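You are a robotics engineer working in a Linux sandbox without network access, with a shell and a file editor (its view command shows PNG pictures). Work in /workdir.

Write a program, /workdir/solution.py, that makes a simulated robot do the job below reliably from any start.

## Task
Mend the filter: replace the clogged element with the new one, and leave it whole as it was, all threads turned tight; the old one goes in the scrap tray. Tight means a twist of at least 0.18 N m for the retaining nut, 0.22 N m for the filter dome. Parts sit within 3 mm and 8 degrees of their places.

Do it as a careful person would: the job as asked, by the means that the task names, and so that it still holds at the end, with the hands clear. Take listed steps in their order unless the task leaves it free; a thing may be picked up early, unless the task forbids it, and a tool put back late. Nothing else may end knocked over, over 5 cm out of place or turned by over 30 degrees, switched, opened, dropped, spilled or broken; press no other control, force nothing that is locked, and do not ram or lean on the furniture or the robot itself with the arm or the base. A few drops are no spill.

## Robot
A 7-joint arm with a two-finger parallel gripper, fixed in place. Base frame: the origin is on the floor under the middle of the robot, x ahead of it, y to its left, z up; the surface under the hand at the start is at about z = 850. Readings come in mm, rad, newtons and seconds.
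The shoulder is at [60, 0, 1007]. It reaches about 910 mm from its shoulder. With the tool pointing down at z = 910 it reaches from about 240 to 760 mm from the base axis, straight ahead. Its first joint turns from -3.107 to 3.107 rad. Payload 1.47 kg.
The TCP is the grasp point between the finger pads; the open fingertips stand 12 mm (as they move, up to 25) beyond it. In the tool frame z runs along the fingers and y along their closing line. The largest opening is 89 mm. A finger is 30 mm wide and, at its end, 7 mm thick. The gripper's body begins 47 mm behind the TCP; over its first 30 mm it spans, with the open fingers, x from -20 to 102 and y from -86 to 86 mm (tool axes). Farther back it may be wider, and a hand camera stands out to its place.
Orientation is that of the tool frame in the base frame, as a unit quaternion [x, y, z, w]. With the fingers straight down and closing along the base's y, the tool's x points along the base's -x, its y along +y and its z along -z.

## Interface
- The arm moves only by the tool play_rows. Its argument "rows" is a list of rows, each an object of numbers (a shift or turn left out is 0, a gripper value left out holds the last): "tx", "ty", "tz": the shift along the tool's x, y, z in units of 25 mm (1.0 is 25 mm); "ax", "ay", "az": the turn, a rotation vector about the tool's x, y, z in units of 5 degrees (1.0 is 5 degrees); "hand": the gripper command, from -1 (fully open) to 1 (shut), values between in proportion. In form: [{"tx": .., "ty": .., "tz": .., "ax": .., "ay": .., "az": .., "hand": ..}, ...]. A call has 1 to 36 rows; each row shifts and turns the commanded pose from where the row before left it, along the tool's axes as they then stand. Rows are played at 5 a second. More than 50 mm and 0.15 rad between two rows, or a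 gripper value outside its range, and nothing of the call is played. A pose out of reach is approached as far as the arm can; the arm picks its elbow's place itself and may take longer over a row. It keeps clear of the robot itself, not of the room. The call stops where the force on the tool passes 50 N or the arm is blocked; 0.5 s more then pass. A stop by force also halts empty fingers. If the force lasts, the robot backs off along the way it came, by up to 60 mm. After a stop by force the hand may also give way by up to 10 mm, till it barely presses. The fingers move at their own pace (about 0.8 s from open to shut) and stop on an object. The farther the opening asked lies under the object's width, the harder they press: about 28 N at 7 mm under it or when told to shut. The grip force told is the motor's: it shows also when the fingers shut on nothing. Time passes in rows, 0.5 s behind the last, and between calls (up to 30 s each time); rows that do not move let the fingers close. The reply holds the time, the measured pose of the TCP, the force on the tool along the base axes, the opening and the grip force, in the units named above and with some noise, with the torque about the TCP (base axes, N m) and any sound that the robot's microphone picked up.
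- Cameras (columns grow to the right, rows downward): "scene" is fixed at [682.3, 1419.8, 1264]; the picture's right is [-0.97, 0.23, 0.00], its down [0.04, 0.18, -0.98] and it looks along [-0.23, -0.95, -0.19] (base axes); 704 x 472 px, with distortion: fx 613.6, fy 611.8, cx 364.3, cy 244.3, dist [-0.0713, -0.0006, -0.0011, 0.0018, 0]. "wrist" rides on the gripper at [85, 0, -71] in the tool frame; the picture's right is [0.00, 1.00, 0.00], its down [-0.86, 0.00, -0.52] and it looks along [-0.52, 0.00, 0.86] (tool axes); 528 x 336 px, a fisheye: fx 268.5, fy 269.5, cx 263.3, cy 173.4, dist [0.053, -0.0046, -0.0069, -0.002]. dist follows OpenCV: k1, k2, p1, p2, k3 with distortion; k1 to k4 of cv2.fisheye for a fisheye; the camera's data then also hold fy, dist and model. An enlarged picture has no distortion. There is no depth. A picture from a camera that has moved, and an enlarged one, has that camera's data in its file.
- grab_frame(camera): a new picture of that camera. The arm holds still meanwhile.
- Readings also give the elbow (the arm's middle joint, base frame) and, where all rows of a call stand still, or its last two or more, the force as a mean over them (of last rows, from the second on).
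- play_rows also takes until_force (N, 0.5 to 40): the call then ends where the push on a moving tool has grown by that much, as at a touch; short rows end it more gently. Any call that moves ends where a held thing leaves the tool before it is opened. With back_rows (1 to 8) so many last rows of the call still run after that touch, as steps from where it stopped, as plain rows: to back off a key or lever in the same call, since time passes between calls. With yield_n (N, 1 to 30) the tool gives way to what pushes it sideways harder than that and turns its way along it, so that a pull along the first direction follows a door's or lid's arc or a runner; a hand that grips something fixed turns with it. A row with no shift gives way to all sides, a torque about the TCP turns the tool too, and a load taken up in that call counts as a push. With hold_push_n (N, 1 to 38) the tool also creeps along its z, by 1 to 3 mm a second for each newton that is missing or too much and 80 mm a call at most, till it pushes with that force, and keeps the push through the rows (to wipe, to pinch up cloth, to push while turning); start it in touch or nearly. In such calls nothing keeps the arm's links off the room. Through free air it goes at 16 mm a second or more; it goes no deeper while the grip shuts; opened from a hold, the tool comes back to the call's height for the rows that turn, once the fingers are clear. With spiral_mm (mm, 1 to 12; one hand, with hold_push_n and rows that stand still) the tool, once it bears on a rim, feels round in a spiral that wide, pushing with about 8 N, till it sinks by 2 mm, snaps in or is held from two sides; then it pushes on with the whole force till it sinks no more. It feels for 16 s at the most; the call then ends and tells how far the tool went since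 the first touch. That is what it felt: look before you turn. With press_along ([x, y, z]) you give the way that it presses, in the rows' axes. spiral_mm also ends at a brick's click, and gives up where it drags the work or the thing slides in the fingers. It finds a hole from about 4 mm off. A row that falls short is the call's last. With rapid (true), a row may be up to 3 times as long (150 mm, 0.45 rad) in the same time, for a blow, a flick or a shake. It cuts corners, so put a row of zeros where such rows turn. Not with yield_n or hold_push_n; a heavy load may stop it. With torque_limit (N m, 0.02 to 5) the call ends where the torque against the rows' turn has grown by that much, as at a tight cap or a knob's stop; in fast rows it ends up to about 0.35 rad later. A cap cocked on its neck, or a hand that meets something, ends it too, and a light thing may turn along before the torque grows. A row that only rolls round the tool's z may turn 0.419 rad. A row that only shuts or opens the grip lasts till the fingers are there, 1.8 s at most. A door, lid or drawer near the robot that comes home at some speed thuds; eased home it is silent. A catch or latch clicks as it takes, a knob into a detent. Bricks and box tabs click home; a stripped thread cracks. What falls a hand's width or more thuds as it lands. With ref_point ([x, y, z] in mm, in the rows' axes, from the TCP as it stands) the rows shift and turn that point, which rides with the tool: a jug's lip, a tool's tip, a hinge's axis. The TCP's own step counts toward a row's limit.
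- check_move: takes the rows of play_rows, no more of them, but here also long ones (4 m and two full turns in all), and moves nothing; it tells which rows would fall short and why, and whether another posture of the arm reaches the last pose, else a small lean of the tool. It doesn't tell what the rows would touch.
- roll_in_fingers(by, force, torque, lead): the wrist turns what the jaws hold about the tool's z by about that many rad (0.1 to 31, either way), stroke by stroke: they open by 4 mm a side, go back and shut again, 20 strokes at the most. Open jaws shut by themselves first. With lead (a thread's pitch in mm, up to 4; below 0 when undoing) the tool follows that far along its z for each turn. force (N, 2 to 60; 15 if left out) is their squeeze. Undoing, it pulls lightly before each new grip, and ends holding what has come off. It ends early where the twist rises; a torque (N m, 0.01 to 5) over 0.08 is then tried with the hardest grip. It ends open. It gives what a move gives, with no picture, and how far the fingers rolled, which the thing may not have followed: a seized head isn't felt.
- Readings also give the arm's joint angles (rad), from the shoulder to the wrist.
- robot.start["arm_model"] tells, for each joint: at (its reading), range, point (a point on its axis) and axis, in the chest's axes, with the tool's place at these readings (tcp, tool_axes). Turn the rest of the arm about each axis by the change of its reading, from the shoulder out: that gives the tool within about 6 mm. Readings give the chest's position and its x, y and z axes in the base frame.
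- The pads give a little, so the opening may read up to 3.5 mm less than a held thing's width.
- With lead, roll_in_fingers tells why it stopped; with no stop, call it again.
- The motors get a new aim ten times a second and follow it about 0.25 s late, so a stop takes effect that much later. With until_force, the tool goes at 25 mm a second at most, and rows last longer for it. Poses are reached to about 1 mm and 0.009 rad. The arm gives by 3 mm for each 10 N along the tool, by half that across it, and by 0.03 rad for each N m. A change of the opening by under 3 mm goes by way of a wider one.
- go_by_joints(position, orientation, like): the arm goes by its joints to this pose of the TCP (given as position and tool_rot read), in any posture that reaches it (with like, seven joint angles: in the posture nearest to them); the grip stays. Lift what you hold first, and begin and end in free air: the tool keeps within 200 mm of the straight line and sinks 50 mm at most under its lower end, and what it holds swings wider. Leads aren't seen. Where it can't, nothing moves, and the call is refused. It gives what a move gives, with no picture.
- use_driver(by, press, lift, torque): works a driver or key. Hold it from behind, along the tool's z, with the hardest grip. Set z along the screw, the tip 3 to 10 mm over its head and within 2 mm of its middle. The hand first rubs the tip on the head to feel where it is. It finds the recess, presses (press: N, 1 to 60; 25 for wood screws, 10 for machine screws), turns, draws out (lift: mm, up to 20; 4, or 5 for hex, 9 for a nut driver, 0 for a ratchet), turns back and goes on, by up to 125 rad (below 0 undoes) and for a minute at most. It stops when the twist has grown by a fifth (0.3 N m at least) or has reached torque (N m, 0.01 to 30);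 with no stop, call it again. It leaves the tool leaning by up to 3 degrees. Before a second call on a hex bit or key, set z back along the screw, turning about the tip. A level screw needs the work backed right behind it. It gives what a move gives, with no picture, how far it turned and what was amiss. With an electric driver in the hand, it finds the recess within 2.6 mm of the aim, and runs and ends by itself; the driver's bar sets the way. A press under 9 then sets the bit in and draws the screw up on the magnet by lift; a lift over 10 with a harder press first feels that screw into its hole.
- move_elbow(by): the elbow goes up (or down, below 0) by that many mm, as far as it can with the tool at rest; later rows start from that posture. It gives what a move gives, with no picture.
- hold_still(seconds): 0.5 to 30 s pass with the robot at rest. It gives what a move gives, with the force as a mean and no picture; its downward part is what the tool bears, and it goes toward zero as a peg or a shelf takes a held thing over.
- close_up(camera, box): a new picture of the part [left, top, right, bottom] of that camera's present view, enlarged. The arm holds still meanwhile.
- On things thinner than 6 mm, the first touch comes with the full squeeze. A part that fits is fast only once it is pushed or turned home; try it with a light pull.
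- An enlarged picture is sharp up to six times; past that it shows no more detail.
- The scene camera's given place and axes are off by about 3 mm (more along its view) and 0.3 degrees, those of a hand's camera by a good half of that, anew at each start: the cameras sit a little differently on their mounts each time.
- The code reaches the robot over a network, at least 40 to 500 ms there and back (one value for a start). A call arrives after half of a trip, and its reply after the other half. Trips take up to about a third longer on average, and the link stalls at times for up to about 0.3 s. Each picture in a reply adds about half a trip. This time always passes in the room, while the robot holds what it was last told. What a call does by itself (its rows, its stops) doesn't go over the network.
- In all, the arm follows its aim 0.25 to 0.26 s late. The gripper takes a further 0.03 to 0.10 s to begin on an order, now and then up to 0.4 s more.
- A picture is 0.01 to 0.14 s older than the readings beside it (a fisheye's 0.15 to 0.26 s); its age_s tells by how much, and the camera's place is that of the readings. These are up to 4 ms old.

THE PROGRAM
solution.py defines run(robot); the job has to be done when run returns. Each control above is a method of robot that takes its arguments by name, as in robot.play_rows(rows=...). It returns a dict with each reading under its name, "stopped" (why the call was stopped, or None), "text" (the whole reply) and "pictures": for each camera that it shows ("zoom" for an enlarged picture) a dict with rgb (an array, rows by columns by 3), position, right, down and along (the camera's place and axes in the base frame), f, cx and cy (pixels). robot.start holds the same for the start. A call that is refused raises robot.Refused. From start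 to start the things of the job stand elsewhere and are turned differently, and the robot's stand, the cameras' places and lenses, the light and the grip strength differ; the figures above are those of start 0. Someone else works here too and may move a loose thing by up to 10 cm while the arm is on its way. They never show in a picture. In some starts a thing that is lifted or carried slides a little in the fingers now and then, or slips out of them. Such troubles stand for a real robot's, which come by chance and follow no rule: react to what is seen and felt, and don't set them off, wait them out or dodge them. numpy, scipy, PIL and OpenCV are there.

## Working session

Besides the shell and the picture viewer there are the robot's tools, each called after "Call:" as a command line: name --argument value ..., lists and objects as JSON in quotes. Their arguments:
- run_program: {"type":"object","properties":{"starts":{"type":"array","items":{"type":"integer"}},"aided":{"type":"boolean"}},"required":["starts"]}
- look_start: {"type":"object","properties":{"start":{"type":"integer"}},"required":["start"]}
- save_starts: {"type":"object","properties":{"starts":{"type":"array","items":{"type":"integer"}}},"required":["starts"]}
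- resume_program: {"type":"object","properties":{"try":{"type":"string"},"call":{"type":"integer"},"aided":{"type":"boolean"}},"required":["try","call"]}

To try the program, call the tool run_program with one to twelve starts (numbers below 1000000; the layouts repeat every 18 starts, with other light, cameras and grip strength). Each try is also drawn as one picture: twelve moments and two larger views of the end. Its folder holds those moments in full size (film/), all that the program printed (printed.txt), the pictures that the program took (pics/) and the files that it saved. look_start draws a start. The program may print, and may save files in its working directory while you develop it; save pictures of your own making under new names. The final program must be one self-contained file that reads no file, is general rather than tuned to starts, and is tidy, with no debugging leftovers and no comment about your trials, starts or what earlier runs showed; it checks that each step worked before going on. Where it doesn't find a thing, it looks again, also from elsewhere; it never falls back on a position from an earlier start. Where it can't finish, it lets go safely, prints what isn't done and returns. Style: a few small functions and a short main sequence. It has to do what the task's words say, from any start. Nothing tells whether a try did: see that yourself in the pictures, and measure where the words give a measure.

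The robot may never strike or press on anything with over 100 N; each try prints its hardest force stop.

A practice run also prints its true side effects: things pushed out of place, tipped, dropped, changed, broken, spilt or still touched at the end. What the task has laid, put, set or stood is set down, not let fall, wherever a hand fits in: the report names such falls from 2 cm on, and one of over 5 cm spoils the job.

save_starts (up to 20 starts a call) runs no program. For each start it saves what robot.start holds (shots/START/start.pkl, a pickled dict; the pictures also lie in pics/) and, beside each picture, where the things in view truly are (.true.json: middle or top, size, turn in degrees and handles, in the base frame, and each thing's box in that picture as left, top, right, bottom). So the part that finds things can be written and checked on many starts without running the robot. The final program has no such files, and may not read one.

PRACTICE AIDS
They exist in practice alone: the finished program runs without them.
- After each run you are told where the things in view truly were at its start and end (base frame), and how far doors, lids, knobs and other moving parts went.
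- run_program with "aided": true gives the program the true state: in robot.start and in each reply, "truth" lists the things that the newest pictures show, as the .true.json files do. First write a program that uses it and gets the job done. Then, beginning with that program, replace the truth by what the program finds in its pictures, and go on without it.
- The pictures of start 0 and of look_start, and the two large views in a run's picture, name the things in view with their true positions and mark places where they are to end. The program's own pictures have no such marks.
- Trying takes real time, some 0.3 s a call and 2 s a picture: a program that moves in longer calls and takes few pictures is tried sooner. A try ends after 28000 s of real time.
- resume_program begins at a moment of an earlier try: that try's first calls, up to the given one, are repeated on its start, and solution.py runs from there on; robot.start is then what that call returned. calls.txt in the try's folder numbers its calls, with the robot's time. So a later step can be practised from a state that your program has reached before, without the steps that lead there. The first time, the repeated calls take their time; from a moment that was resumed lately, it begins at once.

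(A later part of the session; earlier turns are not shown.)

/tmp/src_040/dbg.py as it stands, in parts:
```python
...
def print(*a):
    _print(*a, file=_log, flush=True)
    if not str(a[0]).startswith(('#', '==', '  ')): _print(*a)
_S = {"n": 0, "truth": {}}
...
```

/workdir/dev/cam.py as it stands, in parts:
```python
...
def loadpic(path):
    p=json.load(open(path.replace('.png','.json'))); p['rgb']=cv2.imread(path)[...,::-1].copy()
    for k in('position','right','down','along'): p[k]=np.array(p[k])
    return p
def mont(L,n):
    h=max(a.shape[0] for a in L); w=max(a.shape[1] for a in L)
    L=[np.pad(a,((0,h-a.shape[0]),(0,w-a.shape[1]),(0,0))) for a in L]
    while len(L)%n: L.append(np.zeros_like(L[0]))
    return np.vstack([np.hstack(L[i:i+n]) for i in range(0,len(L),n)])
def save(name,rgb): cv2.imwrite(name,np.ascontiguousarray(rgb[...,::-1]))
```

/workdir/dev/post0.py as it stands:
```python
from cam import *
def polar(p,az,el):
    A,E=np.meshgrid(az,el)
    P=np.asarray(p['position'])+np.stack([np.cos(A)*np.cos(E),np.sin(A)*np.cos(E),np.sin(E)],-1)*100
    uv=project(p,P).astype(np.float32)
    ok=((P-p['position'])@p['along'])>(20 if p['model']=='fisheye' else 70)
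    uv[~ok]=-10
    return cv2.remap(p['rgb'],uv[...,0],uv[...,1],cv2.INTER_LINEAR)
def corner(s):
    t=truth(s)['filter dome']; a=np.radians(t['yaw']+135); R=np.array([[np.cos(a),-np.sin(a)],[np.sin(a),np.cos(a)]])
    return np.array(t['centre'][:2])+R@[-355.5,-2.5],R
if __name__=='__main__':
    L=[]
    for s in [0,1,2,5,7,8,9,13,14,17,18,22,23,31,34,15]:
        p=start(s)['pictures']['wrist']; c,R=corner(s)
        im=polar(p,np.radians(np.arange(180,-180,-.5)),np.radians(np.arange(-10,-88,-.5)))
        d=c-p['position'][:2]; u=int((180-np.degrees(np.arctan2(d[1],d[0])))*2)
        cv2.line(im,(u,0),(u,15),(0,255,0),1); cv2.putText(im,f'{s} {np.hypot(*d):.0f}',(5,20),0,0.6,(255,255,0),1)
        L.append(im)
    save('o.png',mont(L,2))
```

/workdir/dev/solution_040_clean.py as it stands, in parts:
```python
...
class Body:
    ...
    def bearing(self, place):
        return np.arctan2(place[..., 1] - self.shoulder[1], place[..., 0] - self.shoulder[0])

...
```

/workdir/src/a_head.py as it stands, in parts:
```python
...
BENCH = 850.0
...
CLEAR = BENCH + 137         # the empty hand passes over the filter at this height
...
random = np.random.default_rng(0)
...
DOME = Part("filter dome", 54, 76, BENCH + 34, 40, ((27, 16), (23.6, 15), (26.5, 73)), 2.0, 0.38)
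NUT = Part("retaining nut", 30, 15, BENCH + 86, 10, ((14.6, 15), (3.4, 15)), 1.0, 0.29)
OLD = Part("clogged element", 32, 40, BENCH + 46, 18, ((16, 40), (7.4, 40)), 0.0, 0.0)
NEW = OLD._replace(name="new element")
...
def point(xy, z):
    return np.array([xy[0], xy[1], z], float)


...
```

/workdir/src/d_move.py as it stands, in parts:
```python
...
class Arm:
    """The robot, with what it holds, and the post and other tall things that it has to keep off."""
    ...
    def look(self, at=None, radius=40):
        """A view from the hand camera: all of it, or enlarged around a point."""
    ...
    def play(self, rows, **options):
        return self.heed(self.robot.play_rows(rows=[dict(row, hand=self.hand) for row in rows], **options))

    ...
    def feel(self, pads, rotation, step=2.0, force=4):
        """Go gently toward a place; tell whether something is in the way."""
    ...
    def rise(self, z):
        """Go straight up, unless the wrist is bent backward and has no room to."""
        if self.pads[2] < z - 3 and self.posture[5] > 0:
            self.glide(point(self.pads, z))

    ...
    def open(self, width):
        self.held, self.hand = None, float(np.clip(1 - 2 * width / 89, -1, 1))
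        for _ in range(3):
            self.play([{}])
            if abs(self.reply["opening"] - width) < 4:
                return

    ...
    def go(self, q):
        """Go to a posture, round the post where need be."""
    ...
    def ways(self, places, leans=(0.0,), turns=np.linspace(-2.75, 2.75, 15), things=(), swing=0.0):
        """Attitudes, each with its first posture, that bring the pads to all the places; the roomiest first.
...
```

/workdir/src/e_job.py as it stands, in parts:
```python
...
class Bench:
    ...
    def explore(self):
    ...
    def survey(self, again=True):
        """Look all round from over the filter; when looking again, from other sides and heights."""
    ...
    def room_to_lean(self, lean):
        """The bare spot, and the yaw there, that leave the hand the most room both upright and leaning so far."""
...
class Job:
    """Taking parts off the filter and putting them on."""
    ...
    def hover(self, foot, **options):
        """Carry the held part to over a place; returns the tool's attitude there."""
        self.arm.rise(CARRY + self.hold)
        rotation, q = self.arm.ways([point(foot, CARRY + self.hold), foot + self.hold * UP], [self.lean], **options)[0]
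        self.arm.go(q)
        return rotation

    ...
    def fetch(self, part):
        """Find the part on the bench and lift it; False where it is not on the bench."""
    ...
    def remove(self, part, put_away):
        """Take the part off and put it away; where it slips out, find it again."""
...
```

```bash
cd /workdir/src; cat dbg.py x_flip.py x_stress.py build.sh ed.py; cat ../dev/sm.sh; cat ../dev/lib.py
```

```text
# ======== development hooks
import time as _time, traceback as _tb
np.set_printoptions(precision=2, suppress=True, linewidth=200)
_print = print
_log = open('log.txt', 'w')
def print(*a):
    _print(*a, file=_log, flush=True)
    if not str(a[0]).startswith(('#', '==', '  ')): _print(*a)
_S = {"n": 0, "truth": {}}


class _Spy:
    def __init__(self, robot):
        self._r = robot; self.start = robot.start; self.Refused = robot.Refused
        self._truth(robot.start)

    def _truth(self, r):
        for t in r.get("truth") or []:
            if "centre" not in t: continue
            old = _S["truth"].get(t["name"]); new = (np.array(t["centre"]), t["tilt"])
            if old is None or np.abs(old[0] - new[0]).max() > (1.5 if t["name"] in ("leaflet", "scrap tray") else 25) or abs(old[1] - new[1]) > 10:
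                print("      TRUTH", t["name"], t["centre"], "tilt", t["tilt"])
                _S["truth"][t["name"]] = new

    def __getattr__(self, name):
        def call(**k):
            _S["n"] += 1
            try:
                r = getattr(self._r, name)(**k)
            except self.Refused as e:
                print(f"#{_S['n']} {name} REFUSED {e} {k.get('position')} like {np.array(k.get('like', 0))} from {_S['arm'].posture}"); raise
            if "position" in r:
                R = Rotation.from_quat(r["tool_rot"]).as_matrix(); arm = _S.get("arm")
                x = [l[:110] for l in r["text"].split("\n") if l.strip() and not l.startswith(("chest", "elbow", "joints allow", "t:", "position", "tool_rot", "force", "mean force", "wrist_t", "opening", "gripper_f", "joint ang", "stops so", "hardest"))]
                q = np.array(r["joint angles"])
                extra = f"sw {arm.body.swivel(arm.body.forward(q)[0]):.2f} room {arm.body.rooms(q, arm.post).min():.0f}" if arm else ""
                opts = {a: b for a, b in k.items() if a not in ("rows", "position", "orientation", "like")}
                print(f"#{_S['n']} {name[:4]}{len(k.get('rows', []))} {opts or ''} t{r['t']} {r['position']} y{np.degrees(np.arctan2(R[1,0],R[0,0])):.0f} l{np.round(R[:2,2]*1000).astype(int)} F{r.get('mean force', r['force'])} T{r['wrist_torque'][2]} o{r['opening']} g{r['gripper_force']} j7 {q[6]:.2f} {extra} {'; '.join(x)}")
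            else:
                print(f"#{_S['n']} {name}")
            self._truth(r)
            return r
        return call


def _trace(owner, name, show=lambda *a, **k: ""):
    f = getattr(owner, name) if not isinstance(owner, dict) else owner[name]
    def g(*a, **k):
        names = [x.name for x in a if isinstance(x, Part)]
        if not isinstance(owner, dict): print("==", name, *names)
        r = f(*a, **k)
        print("  ->", name, *names, show(r, *a, **k))
        return r
    if isinstance(owner, dict): owner[name] = g
    else: setattr(owner, name, g)


_G = globals()
_trace(_G, "fit_rings", lambda r, v, p, foot, *a: f"foot {foot} d {r[0]-foot[:2]} fit {r[1]:.2f}")
_trace(_G, "is_free", lambda r, *a: r)
_hc = has_colour
def has_colour(view, part, xy):
    if xy.size == 2: print("  colour", view.probe(xy)((part.width / 2, 0, part.height / 2)).ravel(), _hc(view, part, xy))
    return _hc(view, part, xy)
_trace(_G, "fit_tray", lambda r, *a: r)
_trace(_G, "find_post", lambda r, arm, s: np.array(arm.post))
_trace(_G, "find_filter", lambda r, *a: r)
_trace(_G, "calibrate", lambda r, arm, a: f"{r} MOUNT {arm.mount[:3].round(3).tolist()+arm.mount[3:].round(5).tolist()}")
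_trace(Bench, "survey", lambda r, b, **k: {p.name: v for p, v in b.places.items()})
_trace(Body, "detour", lambda r, *a: r and len(r))
_trace(Bench, "free_spot", lambda r, *a: r)
for _n in ("park", "scrap", "fetch", "pick", "unscrew", "put_on", "tighten", "screw_on", "sits", "set_down"):
    _trace(Job, _n, lambda r, *a, **k: r)
_init = Arm.__init__
def _arm_init(self, robot):
    _init(self, robot); _S["arm"] = self
Arm.__init__ = _arm_init
_ls = least_squares
def least_squares(*a, **k):
    r = _ls(*a, **k); k["loss"] == "cauchy" and print("  residuals", r.fun[6:]); return r
_run = run
def run(robot):
    try:
        _run(_Spy(robot))
    except Exception:
        print('\n'.join(l for l in _tb.format_exc().split('\n') if not set(l) <= set(' ~^'))[-160:])
def _nut(arm):
    return [(t["centre"], t["tilt"]) for t in arm.reply.get("truth", []) if t["name"] == "retaining nut"]
_qt = Job.tip_nut
def _qt2(self, spot, lean, **k):
    print("== tip_nut", spot, lean, k, "truth", _nut(self.arm))
    r = _qt(self, spot, lean, **k); print("tip from", spot, lean, "->", self.bench.places[NUT], "call", _S["n"], _nut(self.arm)); return r
Job.tip_nut = _qt2
_trace(_G, "is_upside_down", lambda r, *a: r)
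_trace(_G, "flute_heading", lambda r, *a: r)
_trace(_G, "blue_patch", lambda r, *a: r.max())
_trace(Bench, "room_to_lean", lambda r, *a: r)
_install = Job.install
def _inst(self, part):
    if part is NUT:
        _iud = globals()["is_upside_down"]
        globals()["is_upside_down"] = lambda v, m: not _iud(v, m)
        try: print("flip over:", self.right_nut(), _nut(self.arm))
        except Dropped as e: print("harness:", e); self.arm.open(54)
        globals()["is_upside_down"] = _iud
        self.bench.places[NUT] = None
    _install(self, part)
Job.install = _inst
def _off(job, part):
    t = [t for t in job.arm.reply.get("truth", []) if t["name"] == part.name]
    return t and (round(float(job.arm.pads[2] - (t[0]["centre"][2] - part.height / 2) - part.hold)), t[0]["tilt"])
_sd = Job.set_down
_slides = []
def _sd2(self, part, foot, rotation):
    o = _off(self, part)
    if o and (abs(o[0]) > 4 or 4 < o[1] < 20): print("slid", part.name, o, "call", _S["n"])
    return _sd(self, part, foot, rotation)
Job.set_down = _sd2
_install = Job.install
def _inst(self, part):
    for _ in range(3):
        try:
            if self.fetch(part):
                self.hover(point(self.bench.axis, BENCH)); self.park(part)
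        except Dropped as e:
            print("harness:", e, "call", _S["n"]); self.arm.open(part.width + 24); self.bench.places[part] = None
    _install(self, part)
Job.install = _inst
#!/bin/sh
cd /workdir/src
cat a_head.py b_see.py c_arm.py d_move.py e_job.py "$@" > ../solution.py
python -c "import ast;ast.parse(open('/workdir/solution.py').read())" && wc -l ../solution.py
def sub(f,a,b):
    s=open(f).read(); assert s.count(a)==1,(f,a,s.count(a)); open(f,'w').write(s.replace(a,b))
def block(f,start,end,new):
    s=open(f).read(); i=s.index(start); j=s.index(end,i+1) if end else len(s); open(f,'w').write(s[:i]+new+s[j:])
#!/bin/sh
# short summary of the notable events of a batch
for d in /workdir/runs/$1_*; do
echo "$(basename $d): $(grep -c '^#' $d/log.txt) calls; minroom $(grep -o 'room -\?[0-9]*' $d/log.txt | cut -d' ' -f2 | tail -n +3 | sort -n | head -1); spirals $(grep -c spiral_mm $d/log.txt); surveys $(grep -c '== survey' $d/log.txt); detours $(grep -c '== detour' $d/log.txt); $(grep -E -- '-> .* False|slipped|missed|no longer|REFUSED|leant|passed its limit|crack' $d/log.txt | sed 's/  -> //; s/^\(#[0-9]*\).*\(REFUSED\|leant\|passed its limit\|crack\).*/\1 \2/' | cut -c1-50 | tr '\n' ';') $(grep -E 'TRUTH .* tilt ([3-9][0-9]|1[0-9][0-9])' $d/log.txt | tail -1) $(grep -c 'TRUTH leaflet' $d/log.txt)/$(grep -c 'TRUTH scrap tray' $d/log.txt)"
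done
import warnings; warnings.simplefilter('ignore')
from cam import start,truth,loadpic,mont,save
from post0 import corner
import time,glob
for _f in ('a_head','b_see','c_arm'): exec(open(f'/workdir/src/{_f}.py').read())
```

```bash
cd /workdir/runs; grep -n -E "^#(16[5-9]|17[0-9]|18[0-2]) |TRUTH|slipped" 048_start216/log.txt | tail -32 | cut -c1-260; echo; grep -n -E "^#(18[3-9]|19[0-5]) " 048_start9/log.txt | cut -c1-260;  grep -E "TRUTH" 048_start9/log.txt | tail -5; echo; grep -n -E "^#(18[5-9]|19[0-2]) " 048_start5103/log.txt | cut -c1-260; ls 048_start216 048_start216/pics | tail -50
```

```text
5:      TRUTH scrap tray [414.0, 216.0, 864.0] tilt 0
6:      TRUTH leaflet [622.0, 150.0, 983.0] tilt 0
94:      TRUTH filter dome [495.0, 326.0, 1012.0] tilt 0
99:      TRUTH filter dome [421.0, 332.0, 1011.0] tilt 4
101:      TRUTH filter dome [348.0, 338.0, 1009.0] tilt 0
106:      TRUTH filter dome [348.0, 338.0, 899.0] tilt 0
177:      TRUTH retaining nut [495.0, 326.0, 983.0] tilt 0
182:      TRUTH retaining nut [590.0, 391.0, 983.0] tilt 1
187:      TRUTH retaining nut [590.0, 391.0, 873.0] tilt 0
204:      TRUTH clogged element [495.0, 325.0, 996.0] tilt 0
207:      TRUTH clogged element [415.0, 215.0, 996.0] tilt 0
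212:      TRUTH clogged element [415.0, 215.0, 889.0] tilt 0
219:#165 grab_frame
223:#166 play1  t354.6 [416.8, 215.8, 1002.6] y31 l[ 1 -4] F[-0.13, -0.01, -0.02] T-0.02 o55.5 g0.1 j7 0.01 sw -0.01 room 156 
224:#167 go_b0  t359.1 [460.9, 417.8, 1012.2] y69 l[-3  1] F[0.3, -0.3, -0.2] T-0.02 o55.5 g0.0 j7 -0.39 sw -0.01 room 88 
226:#168 close_up
229:#169 play25 {'until_force': 4} t365.9 [460.9, 418.0, 920.9] y69 l[-3  1] F[-0.8, 0.2, 0.4] T0.02 o55.5 g0.0 j7 -0.39 sw -0.01 room 88 
230:#170 play2  t367.0 [459.6, 417.6, 920.1] y69 l[ 6 -5] F[0.0, 0.4, 0.2] T-0.01 o55.5 g0.0 j7 -0.38 sw -0.01 room 87 
231:#171 close_up
234:#172 play11 {'until_force': 4} t370.3 [458.1, 417.7, 883.3] y69 l[-3  1] F[-0.7, -0.9, -0.1] T-0.01 o55.5 g0.0 j7 -0.40 sw 0.01 room 85 
235:#173 play2  t371.4 [460.5, 417.4, 884.9] y69 l[-3  1] F[-0.2, 0.1, 0.9] T0.0 o55.5 g0.1 j7 -0.40 sw 0.01 room 85 
236:#174 play2  t372.5 [459.1, 417.0, 882.7] y69 l[ 6 -1] F[-0.1, -0.8, 0.3] T0.04 o55.5 g0.2 j7 -0.40 sw 0.01 room 85 
237:#175 play1  t374.3 [459.3, 417.2, 883.1] y69 l[6 2] F[-0.09, 0.04, 0.2] T0.0 o31.5 g28.0 j7 -0.40 sw 0.01 room 85 
240:#176 play10  t377.5 [460.0, 418.7, 1009.9] y69 l[8 3] F[0.4, 0.1, 0.1] T-0.01 o0.0 g22.7 j7 -0.39 sw -0.00 room 85 stopped in row 10: the held thing left the tool; the commanded pose is now the measured one
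241:      TRUTH new element [522.0, 417.0, 866.0] tilt 90
242:harness: the new element slipped out call 176
243:#177 play1  t378.8 [460.0, 418.7, 1009.8] y69 l[8 3] F[-0.04, -0.07, 0.15] T0.0 o55.9 g0.1 j7 -0.39 sw -0.00 room 85 
246:#178 go_b0  t381.9 [495.8, 326.1, 1051.5] y171 l[2 4] F[-0.8, 1.0, 1.1] T0.0 o55.9 g0.1 j7 -2.33 sw -0.02 room 135 
247:#179 grab_frame
248:#180 go_b0  t384.8 [496.3, 325.6, 1051.8] y88 l[ 4 -1] F[0.0, 0.1, 0.2] T-0.03 o55.9 g0.1 j7 -0.90 sw 0.00 room 130 
249:#181 grab_frame
250:#182 go_b0  t387.7 [495.6, 325.8, 1051.8] y2 l[-2 -4] F[0.4, 0.3, 0.7] T-0.02 o55.9 g0.1 j7 0.60 sw 0.01 room 130 

263:#183 play2  t398.2 [495.8, 496.3, 919.8] y49 l[-2 -1] F[-0.4, 0.3, -0.6] T0.03 o55.7 g0.1 j7 0.02 sw -0.03 room 141 
264:#184 close_up
267:#185 play10 {'until_force': 4} t401.3 [495.5, 496.6, 883.7] y49 l[-2 -1] F[-0.6, 0.7, -1.0] T-0.02 o55.7 g0.1 j7 0.02 sw -0.03 room 141 
268:#186 play1  t402.6 [495.4, 496.3, 883.8] y49 l[2 5] F[0.25, 0.03, 0.02] T-0.01 o31.6 g28.1 j7 0.02 sw -0.03 room 142 
271:#187 play10  t405.3 [494.9, 497.5, 1009.7] y49 l[2 5] F[-0.1, -0.9, -0.2] T-0.03 o31.6 g28.0 j7 0.02 sw -0.04 room 140 
273:#188 go_b0  t408.3 [424.5, 325.6, 1009.5] y42 l[0 0] F[0.3, 0.1, 0.0] T-0.02 o31.3 g27.4 j7 -0.00 sw -0.00 room 175 
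278:#189 go_b0  t410.9 [496.2, 495.9, 1008.5] y49 l[2 1] F[0.3, -0.1, -0.8] T0.01 o31.3 g27.5 j7 0.01 sw -0.02 room 139 
280:#190 grab_frame
283:#191 play23 {'until_force': 4} t415.9 [496.3, 495.7, 917.6] y49 l[2 1] F[0.4, -0.3, -0.3] T0.0 o0.0 g22.7 j7 0.01 sw -0.02 room 141 stopped in row 20: the held thing left the tool; the commanded pose is now the measured one
286:#192 play1  t417.5 [496.3, 495.8, 917.8] y49 l[2 1] F[0.01, 0.09, 0.11] T-0.04 o55.5 g0.0 j7 0.01 sw -0.02 room 141 
289:#193 play7  t419.6 [495.9, 495.9, 1002.6] y49 l[3 3] F[0.2, 0.5, -0.4] T0.0 o55.5 g0.1 j7 0.01 sw -0.03 room 139 
290:#194 go_b0  t423.5 [423.9, 325.1, 1042.8] y-105 l[-2 -1] F[-1.0, -0.7, 0.6] T0.0 o55.5 g0.1 j7 2.57 sw 0.00 room 174 
291:#195 grab_frame
      TRUTH new element [497.0, 495.0, 885.0] tilt 0
      TRUTH new element [495.0, 498.0, 996.0] tilt 0
      TRUTH new element [425.0, 326.0, 996.0] tilt 0
      TRUTH new element [497.0, 496.0, 995.0] tilt 0
      TRUTH new element [486.0, 469.0, 866.0] tilt 90

263:#185 close_up
266:#186 play11 {'until_force': 4} t441.5 [496.6, 491.5, 884.0] y48 l[ 4 -5] F[-0.7, -0.7, -0.1] T-0.01 o55.4 g0.0 j7 0.02 sw -0.03 room 121 
267:#187 play2  t442.9 [496.0, 492.4, 884.3] y48 l[-1  2] F[-1.1, 0.1, 0.6] T-0.01 o55.4 g0.0 j7 0.02 sw -0.03 room 122 
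268:#188 play1  t444.4 [495.9, 492.5, 884.2] y49 l[-1  2] F[0.22, 0.2, -0.07] T-0.03 o31.5 g28.2 j7 0.01 sw -0.04 room 122 
271:#189 play10  t447.3 [496.7, 492.5, 1010.3] y49 l[-1  2] F[-1.1, 0.1, 0.7] T0.0 o31.5 g27.6 j7 0.01 sw -0.05 room 120 
273:#190 go_b0  t450.1 [423.6, 326.0, 1009.1] y42 l[3 3] F[0.4, -0.5, 0.5] T-0.03 o0.1 g21.8 j7 0.00 sw -0.00 room 153 heard: thud; stopped: the held thing left the tool; the commanded pose is now the measured one
276:#191 play1  t451.9 [423.4, 326.5, 1008.8] y42 l[4 1] F[-0.15, 0.14, 0.14] T0.01 o56.4 g0.0 j7 0.00 sw -0.00 room 153 
279:#192 go_b0  t455.4 [424.4, 326.0, 1051.7] y-76 l[0 3] F[0.3, -0.4, -0.2] T0.02 o56.4 g0.1 j7 2.05 sw -0.00 room 154 
207_zoom.json
207_zoom.png
215_wrist.json
215_wrist.png
217_wrist.json
217_wrist.png
220_wrist.json
220_wrist.png
222_wrist.json
222_wrist.png
225_zoom.json
225_zoom.png
227_zoom.json
227_zoom.png
229_wrist.json
229_wrist.png
232_wrist.json
232_wrist.png
234_wrist.json
234_wrist.png
236_wrist.json
236_wrist.png
239_zoom.json
239_zoom.png
241_zoom.json
241_zoom.png
244_wrist.json
244_wrist.png
246_wrist.json
246_wrist.png
248_wrist.json
248_wrist.png
250_wrist.json
250_wrist.png
253_zoom.json
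253_zoom.png
256_zoom.json
256_zoom.png
258_wrist.json
258_wrist.png
260_wrist.json
260_wrist.png
262_wrist.json
262_wrist.png
264_wrist.json
264_wrist.png
268_zoom.json
268_zoom.png
270_zoom.json
270_zoom.png
```

```bash
cd /workdir; cat dev/cam.py; ls runs/048_start216/pics | grep png | tr '\n' ' '; echo; ls runs/048_start9/pics | grep png | tr '\n' ' '; sed -n 244,330p runs/048_start216/log.txt | grep -v '^#' | cut -c1-200 | head -50; cat shots/0/pics/*wrist*.true.json | head -80
```

```text
import numpy as np, cv2, pickle, json
def axes(p): return np.array([p['right'],p['down'],p['along']],float)
def project(p,P):
    P=np.asarray(P,float); c=(P-np.asarray(p['position']))@axes(p).T
    x,y,z=c[...,0],c[...,1],c[...,2]
    m=p.get('model'); k=p.get('dist')
    if m=='fisheye':
        r=np.hypot(x,y)+1e-9; t=np.arctan2(r,z)
        td=t*(1+k[0]*t**2+k[1]*t**4+k[2]*t**6+k[3]*t**8); u=x/r*td; v=y/r*td
    else:
        z=np.maximum(z,1e-6); u=x/z; v=y/z
        if m=='radial':
            r2=u*u+v*v; g=1+k[0]*r2+k[1]*r2**2+k[4]*r2**3
            u,v=u*g+2*k[2]*u*v+k[3]*(r2+2*u*u), v*g+k[2]*(r2+2*v*v)+2*k[3]*u*v
    return np.stack([p['cx']+p['f']*u,p['cy']+p.get('fy',p['f'])*v],-1)
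def ray(p,uv):
    uv=np.asarray(uv,float); sh=uv.shape[:-1]; uv=uv.reshape(-1,2)
    u=(uv[:,0]-p['cx'])/p['f']; v=(uv[:,1]-p['cy'])/p.get('fy',p['f'])
    m=p.get('model'); k=p.get('dist')
    if m=='fisheye':
        td=np.hypot(u,v)+1e-9; t=td.copy()
        for _ in range(10): t=td/(1+k[0]*t**2+k[1]*t**4+k[2]*t**6+k[3]*t**8)
        d=np.stack([u/td*np.sin(t),v/td*np.sin(t),np.cos(t)],-1)
    else:
        if m=='radial':
            q=cv2.undistortPoints(np.stack([u,v],-1)[:,None],np.eye(3),np.array(k,float))[:,0]; u,v=q[:,0],q[:,1]
        d=np.stack([u,v,np.ones_like(u)],-1); d/=np.linalg.norm(d,axis=1,keepdims=True)
    return (d@axes(p)).reshape(*sh,3)
def onplane(p,uv,z):
    d=ray(p,uv); o=np.asarray(p['position']); return o+d*((z-o[2])/d[...,2])[...,None]
def ortho(p,z,x0,x1,y0,y1,res):
    xs=np.arange(x1,x0,-res); ys=np.arange(y1,y0,-res)
    X,Y=np.meshgrid(xs,ys,indexing='ij'); uv=project(p,np.stack([X,Y,np.full_like(X,z,dtype=float)],-1)).astype(np.float32)
    return cv2.remap(p['rgb'],uv[...,0],uv[...,1],cv2.INTER_LINEAR)
def start(s): return pickle.load(open(f'/workdir/shots/{s}/start.pkl','rb'))
def truth(s):
    t={}
    for q in (s%18,s%18+18,s):
        for c in('scene','wrist'):
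            try:
                for x in json.load(open(f'/workdir/shots/{q}/pics/000_{c}.true.json'))['things']: t[x['name']]=x
            except FileNotFoundError: pass
    return t
def loadpic(path):
    p=json.load(open(path.replace('.png','.json'))); p['rgb']=cv2.imread(path)[...,::-1].copy()
    for k in('position','right','down','along'): p[k]=np.array(p[k])
    return p
def mont(L,n):
    h=max(a.shape[0] for a in L); w=max(a.shape[1] for a in L)
    L=[np.pad(a,((0,h-a.shape[0]),(0,w-a.shape[1]),(0,0))) for a in L]
    while len(L)%n: L.append(np.zeros_like(L[0]))
    return np.vstack([np.hstack(L[i:i+n]) for i in range(0,len(L),n)])
def save(name,rgb): cv2.imwrite(name,np.ascontiguousarray(rgb[...,::-1]))
000_scene.png 000_wrist.png 005_wrist.png 008_wrist.png 010_zoom.png 011_wrist.png 014_zoom.png 018_zoom.png 020_zoom.png 023_zoom.png 025_zoom.png 027_zoom.png 030_zoom.png 033_zoom.png 035_wrist.png 037_wrist.png 040_wrist.png 042_wrist.png 093_wrist.png 173_wrist.png 192_wrist.png 200_wrist.png 203_zoom.png 207_zoom.png 215_wrist.png 217_wrist.png 220_wrist.png 222_wrist.png 225_zoom.png 227_zoom.png 229_wrist.png 232_wrist.png 234_wrist.png 236_wrist.png 239_zoom.png 241_zoom.png 244_wrist.png 246_wrist.png 248_wrist.png 250_wrist.png 253_zoom.png 256_zoom.png 258_wrist.png 260_wrist.png 262_wrist.png 264_wrist.png 268_zoom.png 270_zoom.png 
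000_scene.png 000_wrist.png 004_wrist.png 010_zoom.png 011_wrist.png 013_zoom.png 017_zoom.png 020_zoom.png 022_zoom.png 025_zoom.png 027_zoom.png 030_zoom.png 032_zoom.png 034_wrist.png 037_wrist.png 040_wrist.png 042_wrist.png 090_wrist.png 170_wrist.png 185_wrist.png 193_wrist.png 196_zoom.png 199_zoom.png 207_wrist.png 217_zoom.png 220_zoom.png 227_wrist.png 232_wrist.png 235_wrist.png 237_wrist.png 239_wrist.png 242_zoom.png 245_zoom.png 247_wrist.png 249_wrist.png 251_wrist.png 253_wrist.png 257_zoom.png 259_zoom.png 261_wrist.png 263_wrist.png 265_wrist.png 267_wrist.png 271_zoom.png 273_zoom.png 275_wrist.png 277_wrist.png 279_wrist.png 281_wrist.png 285_zoom.png 287_zoom.png == fetch new element
== survey
  -> fit_tray [417.78 217.65]
  -> survey {'new element': array([523.28, 413.15]), 'filter dome': array([348.28, 338.15]), 'retaining nut': array([590.78, 390.65])}
== pick new element
  -> fit_rings new element foot [523.28 413.15 850.  ] d [13.8 12.8] fit 0.22
  -> pick new element False
== pick new element
  -> fit_rings new element foot [523.28 413.15 850.  ] d [-10.8  14. ] fit 0.20
  -> pick new element False
== survey
  -> fit_tray [417.78 217.65]
  -> survey {'new element': array([520.78, 413.15]), 'filter dome': array([350.78, 338.15]), 'retaining nut': array([590.78, 390.65])}
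== pick new element
  -> fit_rings new element foot [520.78 413.15 850.  ] d [13.8 14. ] fit 0.22
  -> pick new element False
== pick new element
  -> fit_rings new element foot [520.78 413.15 850.  ] d [-8.8 14. ] fit 0.20
  -> pick new element False
== survey
  -> fit_tray [415.78 217.65]
  -> survey {'new element': array([520.78, 413.15]), 'filter dome': array([348.28, 338.15]), 'retaining nut': array([590.78, 390.65])}
== pick new element
  -> fit_rings new element foot [520.78 413.15 850.  ] d [14. 14.] fit 0.22
  -> pick new element False
== pick new element
  -> fit_rings new element foot [520.78 413.15 850.  ] d [-9.  12.8] fit 0.20
  -> pick new element False
== survey
  -> fit_tray [415.78 215.65]
  -> survey {'new element': array([520.78, 413.15]), 'filter dome': array([348.28, 338.15]), 'retaining nut': array([590.78, 390.65])}
== pick new element
  -> fit_rings new element foot [520.78 413.15 850.  ] d [13.8 13.6] fit 0.22
  -> pick new element False
== pick new element
{"time_s": 0.0, "things": [{"name": "new element", "centre": [459.0, 417.0, 870.0], "size": [32.0, 32.0, 40.0], "yaw": 35.0, "tilt": 0, "foot_top_z": [850.0, 890.0], "box": [241, 190, 258, 216]}, {"name": "retaining nut", "centre": [495.0, 325.0, 943.0], "size": [30.0, 30.0, 15.0], "yaw": -135.0, "tilt": 0, "foot_top_z": [936.0, 951.0], "box": [190, 233, 208, 251]}, {"name": "filter dome", "centre": [495.0, 325.0, 922.0], "size": [57.0, 57.0, 76.0], "yaw": -135.0, "tilt": 0, "foot_top_z": [884.0, 960.0], "box": [182, 210, 219, 258]}, {"name": "clogged element", "centre": [495.0, 325.0, 916.0], "size": [32.0, 32.0, 40.0], "yaw": -135.0, "tilt": 0, "foot_top_z": [896.0, 936.0], "box": [192, 219, 211, 238]}, {"name": "vac scrap", "top": [414.0, 216.0, 854.0], "size": [89.0, 114.0], "yaw": -135.0}]}
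```

```bash
cd /workdir/dev; cat > /tmp/m.py <<'E'
from cam import *
L=[]
for f in ['048_start216/pics/203_zoom','048_start216/pics/225_zoom','048_start216/pics/227_zoom','048_start216/pics/241_zoom','048_start9/pics/242_zoom','048_start9/pics/245_zoom','048_start216/pics/217_wrist','048_start9/pics/235_wrist']:
    p=loadpic('../runs/'+f+'.png'); im=p['rgb']; L.append(cv2.resize(im,(int(im.shape[1]*330/im.shape[0]),330)))
save('/tmp/m.png',np.vstack([np.pad(np.hstack(L[:4]),((0,0),(0,max(0,np.hstack(L[4:]).shape[1]-np.hstack(L[:4]).shape[1])),(0,0))),np.hstack(L[4:])]))
E
PYTHONPATH=. python /tmp/m.py
```

```text
Traceback (most recent call last):
  File "/tmp/m.py", line 1, in <module>
    from cam import *
  File "/workdir/dev/cam.py", line 1, in <module>
    import numpy as np, cv2, pickle, json
ModuleNotFoundError: No module named 'cv2'
```

View /tmp/m.png

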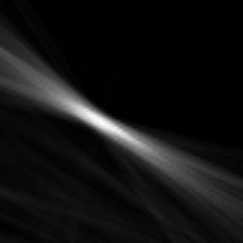

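```bash
cd /workdir/dev; echo $PYTHONPATH; PYTHONPATH=$PYTHONPATH:. python /tmp/m.py
```

```text
(no output)
```

View /tmp/m.png

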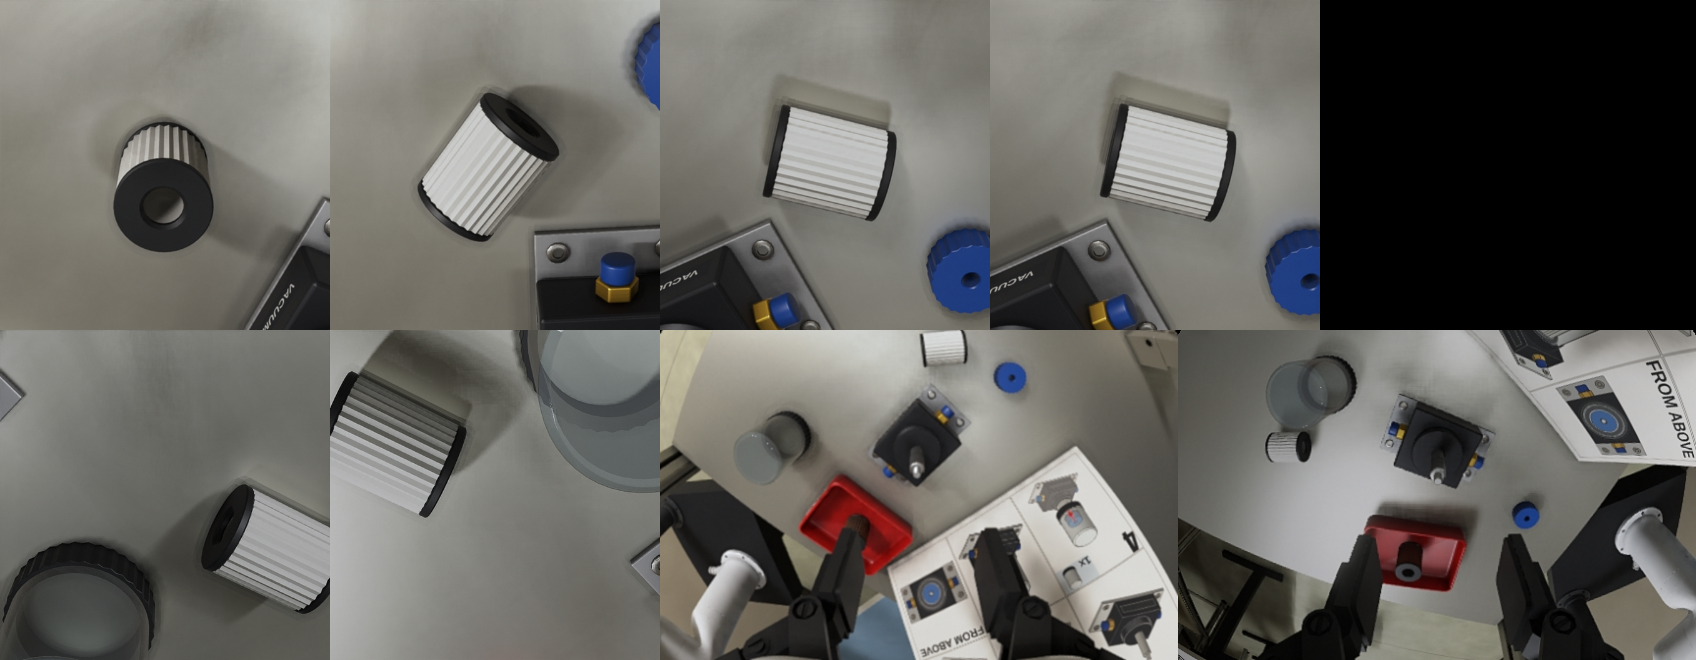

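```bash
cd /workdir/runs; ls | wc -l; for d in *; do for f in $d/printed.txt; do [ -f $f ] && grep -H -E "slipped|missed" $f | sed 's/printed.txt//' | cut -c1-100; done; done; echo; grep -l "left the tool" */log.txt | tr '\n' ' '; echo; grep -E 'TRUTH .* tilt ([3-9][0-9]|1[0-9][0-9])' */log.txt | grep -v "^04[2-7]" | cut -c1-120
```

```text
183
019_start9/:the retaining nut slipped out
019_start9/:the fingers missed the filter dome
019_start9/:the fingers missed the filter dome
019_start9/:the fingers missed the filter dome
019_start9/:the fingers missed the filter dome
019_start9/:the fingers missed the filter dome
019_start9/:the fingers missed the filter dome
019_start9/:the fingers missed the filter dome
020_start2/:the retaining nut slipped out
020_start2/:the fingers missed the new element
020_start7/:the fingers missed the new element
028_start1/:the retaining nut slipped out
028_start15/:the fingers missed the retaining nut
028_start15/:the fingers missed the retaining nut
028_start15/:the fingers missed the retaining nut
028_start15/:the fingers missed the retaining nut
028_start15/:the fingers missed the retaining nut
028_start15/:the fingers missed the retaining nut
028_start15/:the fingers missed the retaining nut
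040_start216/:the retaining nut slipped out
040_start216/:the retaining nut slipped out
040_start216/:the retaining nut slipped out
040_start216/:the retaining nut slipped out
040_start5103/:the retaining nut slipped out
041_start216/:the retaining nut slipped out
041_start216/:the retaining nut slipped out
041_start216/:the fingers missed the retaining nut
041_start216/:the fingers missed the retaining nut
041_start216/:the fingers missed the retaining nut
041_start216/:the fingers missed the retaining nut
041_start216/:the fingers missed the retaining nut
046_start4/:    raise Dropped(f"the fingers missed the {part.name}")
046_start4/:<run_path>.Dropped: the fingers missed the retaining nut
046_start6/:    raise Dropped(f"the {part.name} slipped out")
046_start6/:<run_path>.Dropped: the retaining nut slipped out
047_start6/:harness: the retaining nut slipped out
048_start216/:harness: the new element slipped out call 176
048_start5103/:harness: the new element slipped out call 190
048_start9/:harness: the new element slipped out call 191

019_start9/log.txt 020_start2/log.txt 028_start1/log.txt 041_start216/log.txt 047_start6/log.txt 048_start216/log.txt 048_start5103/log.txt 048_start9/log.txt 
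041_start216/log.txt:      TRUTH retaining nut [430.0, 460.0, 866.0] tilt 90
041_start216/log.txt:      TRUTH retaining nut [348.0, 473.0, 866.0] tilt 90
041_start216/log.txt:      TRUTH retaining nut [341.0, 473.0, 977.0] tilt 90
041_start216/log.txt:      TRUTH retaining nut [486.0, 329.0, 973.0] tilt 90
041_start216/log.txt:      TRUTH retaining nut [299.0, 638.0, 660.0] tilt 86
041_start216/log.txt:      TRUTH retaining nut [-1089.0, 371.0, 24.0] tilt 88
041_start216/log.txt:      TRUTH retaining nut [-1673.0, 519.0, 7.0] tilt 180
048_start216/log.txt:      TRUTH new element [522.0, 417.0, 866.0] tilt 90
048_start9/log.txt:      TRUTH new element [486.0, 469.0, 866.0] tilt 90
```

```bash
cd /workdir/src; cat x_init.py x_dump.py; cp -r /workdir/src /tmp/src_048; cp -r /workdir/src /workdir/dev/src_048
cat > x_topple.py <<'E'
import pickle
def _topple(job, part):
    arm, bench = job.arm, job.bench
    bench.places[part] = None
    spot, yaw = bench.room_to_lean(0.85)
    job.lean = 0.0
    job.hover(point(spot, BENCH), turns=[yaw - arm.body.bearing(spot)])
    job.lean = 0.85
    job.hold += 10
    rotation = job.hover(point(spot, BENCH), turns=[yaw - arm.body.bearing(spot)])
    arm.feel(point(spot, BENCH + job.hold + 25), rotation, step=5)
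    arm.open(part.width + 24); arm.play([{}] * 3)
    arm.rise(CLEAR + 20)
    job.lean = 0.0
    job.hover(point(spot, BENCH), turns=[yaw - arm.body.bearing(spot)])
    bench.places[part] = spot
_data = []
def _things(arm):
    for t in arm.reply.get("truth", []): _S.setdefault("all", {})[t["name"]] = t
    return dict(_S["all"])
_look = Arm.look
def _look2(self, *a, **k):
    v = _look(self, *a, **k)
    if _S.get("rec"):
        self.play([{}])
        _data.append((_S["rec"], v.picture, self.rotation.apply(self.mount.reshape(2, 3)).ravel(), _things(self)))
    return v
Arm.look = _look2
def _run(robot):
    job = Job(Arm(robot)); arm, bench = job.arm, job.bench
    bench.explore()
    for part in DOME, NUT, OLD:
        job.remove(part, lambda p: _topple(job, p))
    if job.fetch(NEW): _topple(job, NEW)
    known = dict(bench.places)
    for i in range(2):
        _S["rec"] = f"survey{i}"; bench.survey()
    try:
        for part in DOME, NUT, OLD, NEW:
            t = _things(arm)[part.name]; print("lying", part.name, t["centre"], t["tilt"])
            for _, q in arm.ways(point(t["centre"], CLEAR))[:2]:
                arm.go(q); _S["rec"] = part.name
                arm.look(point(np.array(t["centre"][:2]) + random.uniform(-8, 8, 2), BENCH + part.width / 2), part.height / 2 + 48)
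    finally:
        pickle.dump((bench.axis, _data), open("data.pkl", "wb"))
E
./build.sh dbg.py x_topple.py
```

```text
def _run(robot):
    job = Job(Arm(robot)); b = job.bench
    b.explore()
    T = _S["truth"]
    e = lambda p, n: None if p is None or n not in T else round(float(distance(p, T[n][0])), 1)
    print("err", e(b.axis, "filter dome"), e(b.places[NEW], "new element"), e(b.tray, "scrap tray"))
def _run(robot):
    import pickle
    job = Job(Arm(robot)); b, arm = job.bench, job.arm
    b.explore()
    pickle.dump(dict(axis=b.axis, xy=b.xy, tray=b.tray, bare=b.bare, covered=b.covered, new=b.places[NEW], tall=[tuple(p) for p in arm.tall], post=[tuple(p) for p in arm.post], q=arm.posture), open('state.pkl', 'wb'))
1176 ../solution.py
```

Call:
run_program --starts '[4,5,8,120,243]' --aided true

```text
start 4: the program ran to its end; ended at 464 s after 245 calls; force stops 0; side effects: none; picture: runs/049_start4/film.png
truly, at the start (base frame, mm): new element middle [683.0, 319.0, 870.0], turned -7.0 degrees; retaining nut middle [566.0, 255.0, 943.0], turned -135.0 degrees; filter dome middle [566.0, 255.0, 922.0], turned -135.0 degrees; clogged element middle [566.0, 255.0, 916.0], turned -135.0 degrees; vac scrap top [480.0, 381.0, 854.0], turned 34.0 degrees; leaflet middle [753.0, 88.0, 983.0], turned -127.0 degrees; scrap tray middle [480.0, 381.0, 864.0], turned 34.0 degrees
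truly, at the end (base frame, mm): new element middle [404.0, 160.0, 866.0], turned 134.0 degrees; retaining nut middle [529.0, 61.0, 857.0], turned 121.0 degrees; filter dome middle [438.0, 204.0, 878.0], turned 46.0 degrees; clogged element middle [501.0, 144.0, 866.0], turned -103.0 degrees; vac scrap top [480.0, 381.0, 854.0], turned 34.0 degrees; scrap tray middle [480.0, 381.0, 864.0], turned 34.0 degrees; leaflet middle [753.0, 88.0, 983.0], turned -127.0 degrees
lying filter dome [438.0, 204.0, 878.0] 92
lying retaining nut [529.0, 61.0, 857.0] 0
lying clogged element [501.0, 144.0, 866.0] 90
lying new element [404.0, 160.0, 866.0] 90

start 5: the program ran to its end; ended at 484 s after 231 calls; force stops 0; side effects: none; picture: runs/049_start5/film.png
truly, at the start (base frame, mm): new element middle [244.0, 415.0, 870.0], turned 132.0 degrees; retaining nut middle [424.0, 325.0, 943.0], turned -135.0 degrees; filter dome middle [424.0, 325.0, 922.0], turned -135.0 degrees; clogged element middle [424.0, 325.0, 916.0], turned -135.0 degrees; vac scrap top [327.0, 350.0, 854.0], turned 135.0 degrees; leaflet middle [574.0, 227.0, 983.0], turned -134.0 degrees
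truly, at the end (base frame, mm): new element middle [535.0, 377.0, 866.0], turned 99.0 degrees; retaining nut middle [381.0, 565.0, 857.0], turned -166.0 degrees; filter dome middle [425.0, 506.0, 878.0], turned -76.0 degrees; clogged element middle [337.0, 518.0, 866.0], turned -48.0 degrees; vac scrap top [327.0, 350.0, 854.0], turned 135.0 degrees; leaflet middle [574.0, 227.0, 983.0], turned -134.0 degrees; scrap tray middle [327.0, 350.0, 864.0], turned 135.0 degrees
lying filter dome [425.0, 506.0, 878.0] 92
lying retaining nut [381.0, 565.0, 857.0] 0
lying clogged element [337.0, 518.0, 866.0] 90
lying new element [535.0, 377.0, 866.0] 90

start 8: the program ran to its end; ended at 478 s after 240 calls; force stops 0; side effects: none; picture: runs/049_start8/film.png
truly, at the start (base frame, mm): new element middle [383.0, 603.0, 870.0], turned -138.0 degrees; retaining nut middle [460.0, 431.0, 943.0], turned -135.0 degrees; filter dome middle [460.0, 431.0, 922.0], turned -135.0 degrees; clogged element middle [460.0, 431.0, 916.0], turned -135.0 degrees; vac scrap top [342.0, 477.0, 854.0], turned 170.0 degrees; scrap tray middle [342.0, 477.0, 864.0], turned 170.0 degrees
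truly, at the end (base frame, mm): new element middle [429.0, 526.0, 866.0], turned 64.0 degrees; retaining nut middle [383.0, 269.0, 857.0], turned 62.0 degrees; filter dome middle [309.0, 350.0, 878.0], turned 52.0 degrees; clogged element middle [380.0, 281.0, 881.0], turned -66.0 degrees; vac scrap top [342.0, 477.0, 854.0], turned 170.0 degrees; scrap tray middle [342.0, 477.0, 864.0], turned 170.0 degrees; leaflet middle [572.0, 268.0, 983.0], turned -117.0 degrees
lying filter dome [309.0, 350.0, 878.0] 92
lying retaining nut [383.0, 269.0, 857.0] 0
lying clogged element [380.0, 281.0, 881.0] 91
lying new element [429.0, 526.0, 866.0] 90

start 120: the program ran to its end; ended at 451 s after 247 calls; force stops 0; side effects: none; picture: runs/049_start120/film.png
truly, at the start (base frame, mm): new element middle [545.0, 394.0, 870.0], turned 75.0 degrees; retaining nut middle [530.0, 290.0, 943.0], turned -135.0 degrees; filter dome middle [530.0, 290.0, 922.0], turned -135.0 degrees; clogged element middle [530.0, 290.0, 916.0], turned -135.0 degrees; vac scrap top [449.0, 180.0, 854.0], turned -135.0 degrees
truly, at the end (base frame, mm): new element middle [547.0, 456.0, 866.0], turned 32.0 degrees; retaining nut middle [602.0, 222.0, 857.0], turned -157.0 degrees; filter dome middle [401.0, 376.0, 878.0], turned -60.0 degrees; clogged element middle [361.0, 315.0, 866.0], turned 92.0 degrees; vac scrap top [449.0, 180.0, 854.0], turned -135.0 degrees; scrap tray middle [449.0, 180.0, 864.0], turned -135.0 degrees; leaflet middle [703.0, 97.0, 983.0], turned -121.0 degrees
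lying filter dome [401.0, 376.0, 878.0] 92
lying retaining nut [602.0, 222.0, 857.0] 0
lying clogged element [361.0, 315.0, 866.0] 90
lying new element [547.0, 456.0, 866.0] 90

start 243: the program ran to its end; ended at 466 s after 208 calls; force stops 0; side effects: none; picture: runs/049_start243/film.png
truly, at the start (base frame, mm): new element middle [383.0, 485.0, 870.0], turned 68.0 degrees; retaining nut middle [424.0, 325.0, 943.0], turned -135.0 degrees; filter dome middle [424.0, 325.0, 922.0], turned -135.0 degrees; clogged element middle [424.0, 325.0, 916.0], turned -135.0 degrees; vac scrap top [302.0, 409.0, 854.0], turned 147.0 degrees; scrap tray middle [302.0, 409.0, 864.0], turned 147.0 degrees
truly, at the end (base frame, mm): new element middle [388.0, 526.0, 866.0], turned -54.0 degrees; retaining nut middle [472.0, 510.0, 857.0], turned -132.0 degrees; filter dome middle [561.0, 403.0, 878.0], turned -113.0 degrees; clogged element middle [446.0, 562.0, 870.0], turned -65.0 degrees; vac scrap top [302.0, 409.0, 854.0], turned 147.0 degrees; scrap tray middle [302.0, 409.0, 864.0], turned 147.0 degrees; leaflet middle [524.0, 161.0, 983.0], turned -155.0 degrees
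lying filter dome [561.0, 403.0, 878.0] 92
lying retaining nut [472.0, 510.0, 857.0] 0
lying clogged element [446.0, 562.0, 870.0] 0
:2]:
  File "solution.py", line 556, in ways
    raise Failed(f"no posture reaches {places[-1].round()}")
<run_path>.Failed: no posture reaches [446. 562. 987.]
```

```bash
cd /workdir/dev; cat > /tmp/m.py <<'E'
from lib import *
import pickle
L=[]
for s in (4,5,120):
    axis,data=pickle.load(open(f'/workdir/runs/049_start{s}/data.pkl','rb'))
    for tag,p,c,t in data:
        if not tag.startswith('survey') and 'nut' not in tag: L.append(cv2.resize(p['rgb'],(260,260)))
save('/tmp/m.png',mont(L,6))
print(data[0][3]['filter dome'])
E
PYTHONPATH=$PYTHONPATH:. python /tmp/m.py
```

```text
{'name': 'filter dome', 'centre': [401.0, 376.0, 878.0], 'size': [57.0, 57.0, 76.0], 'yaw': -60.0, 'tilt': 92, 'foot_top_z': [838.0, 918.0]}
```

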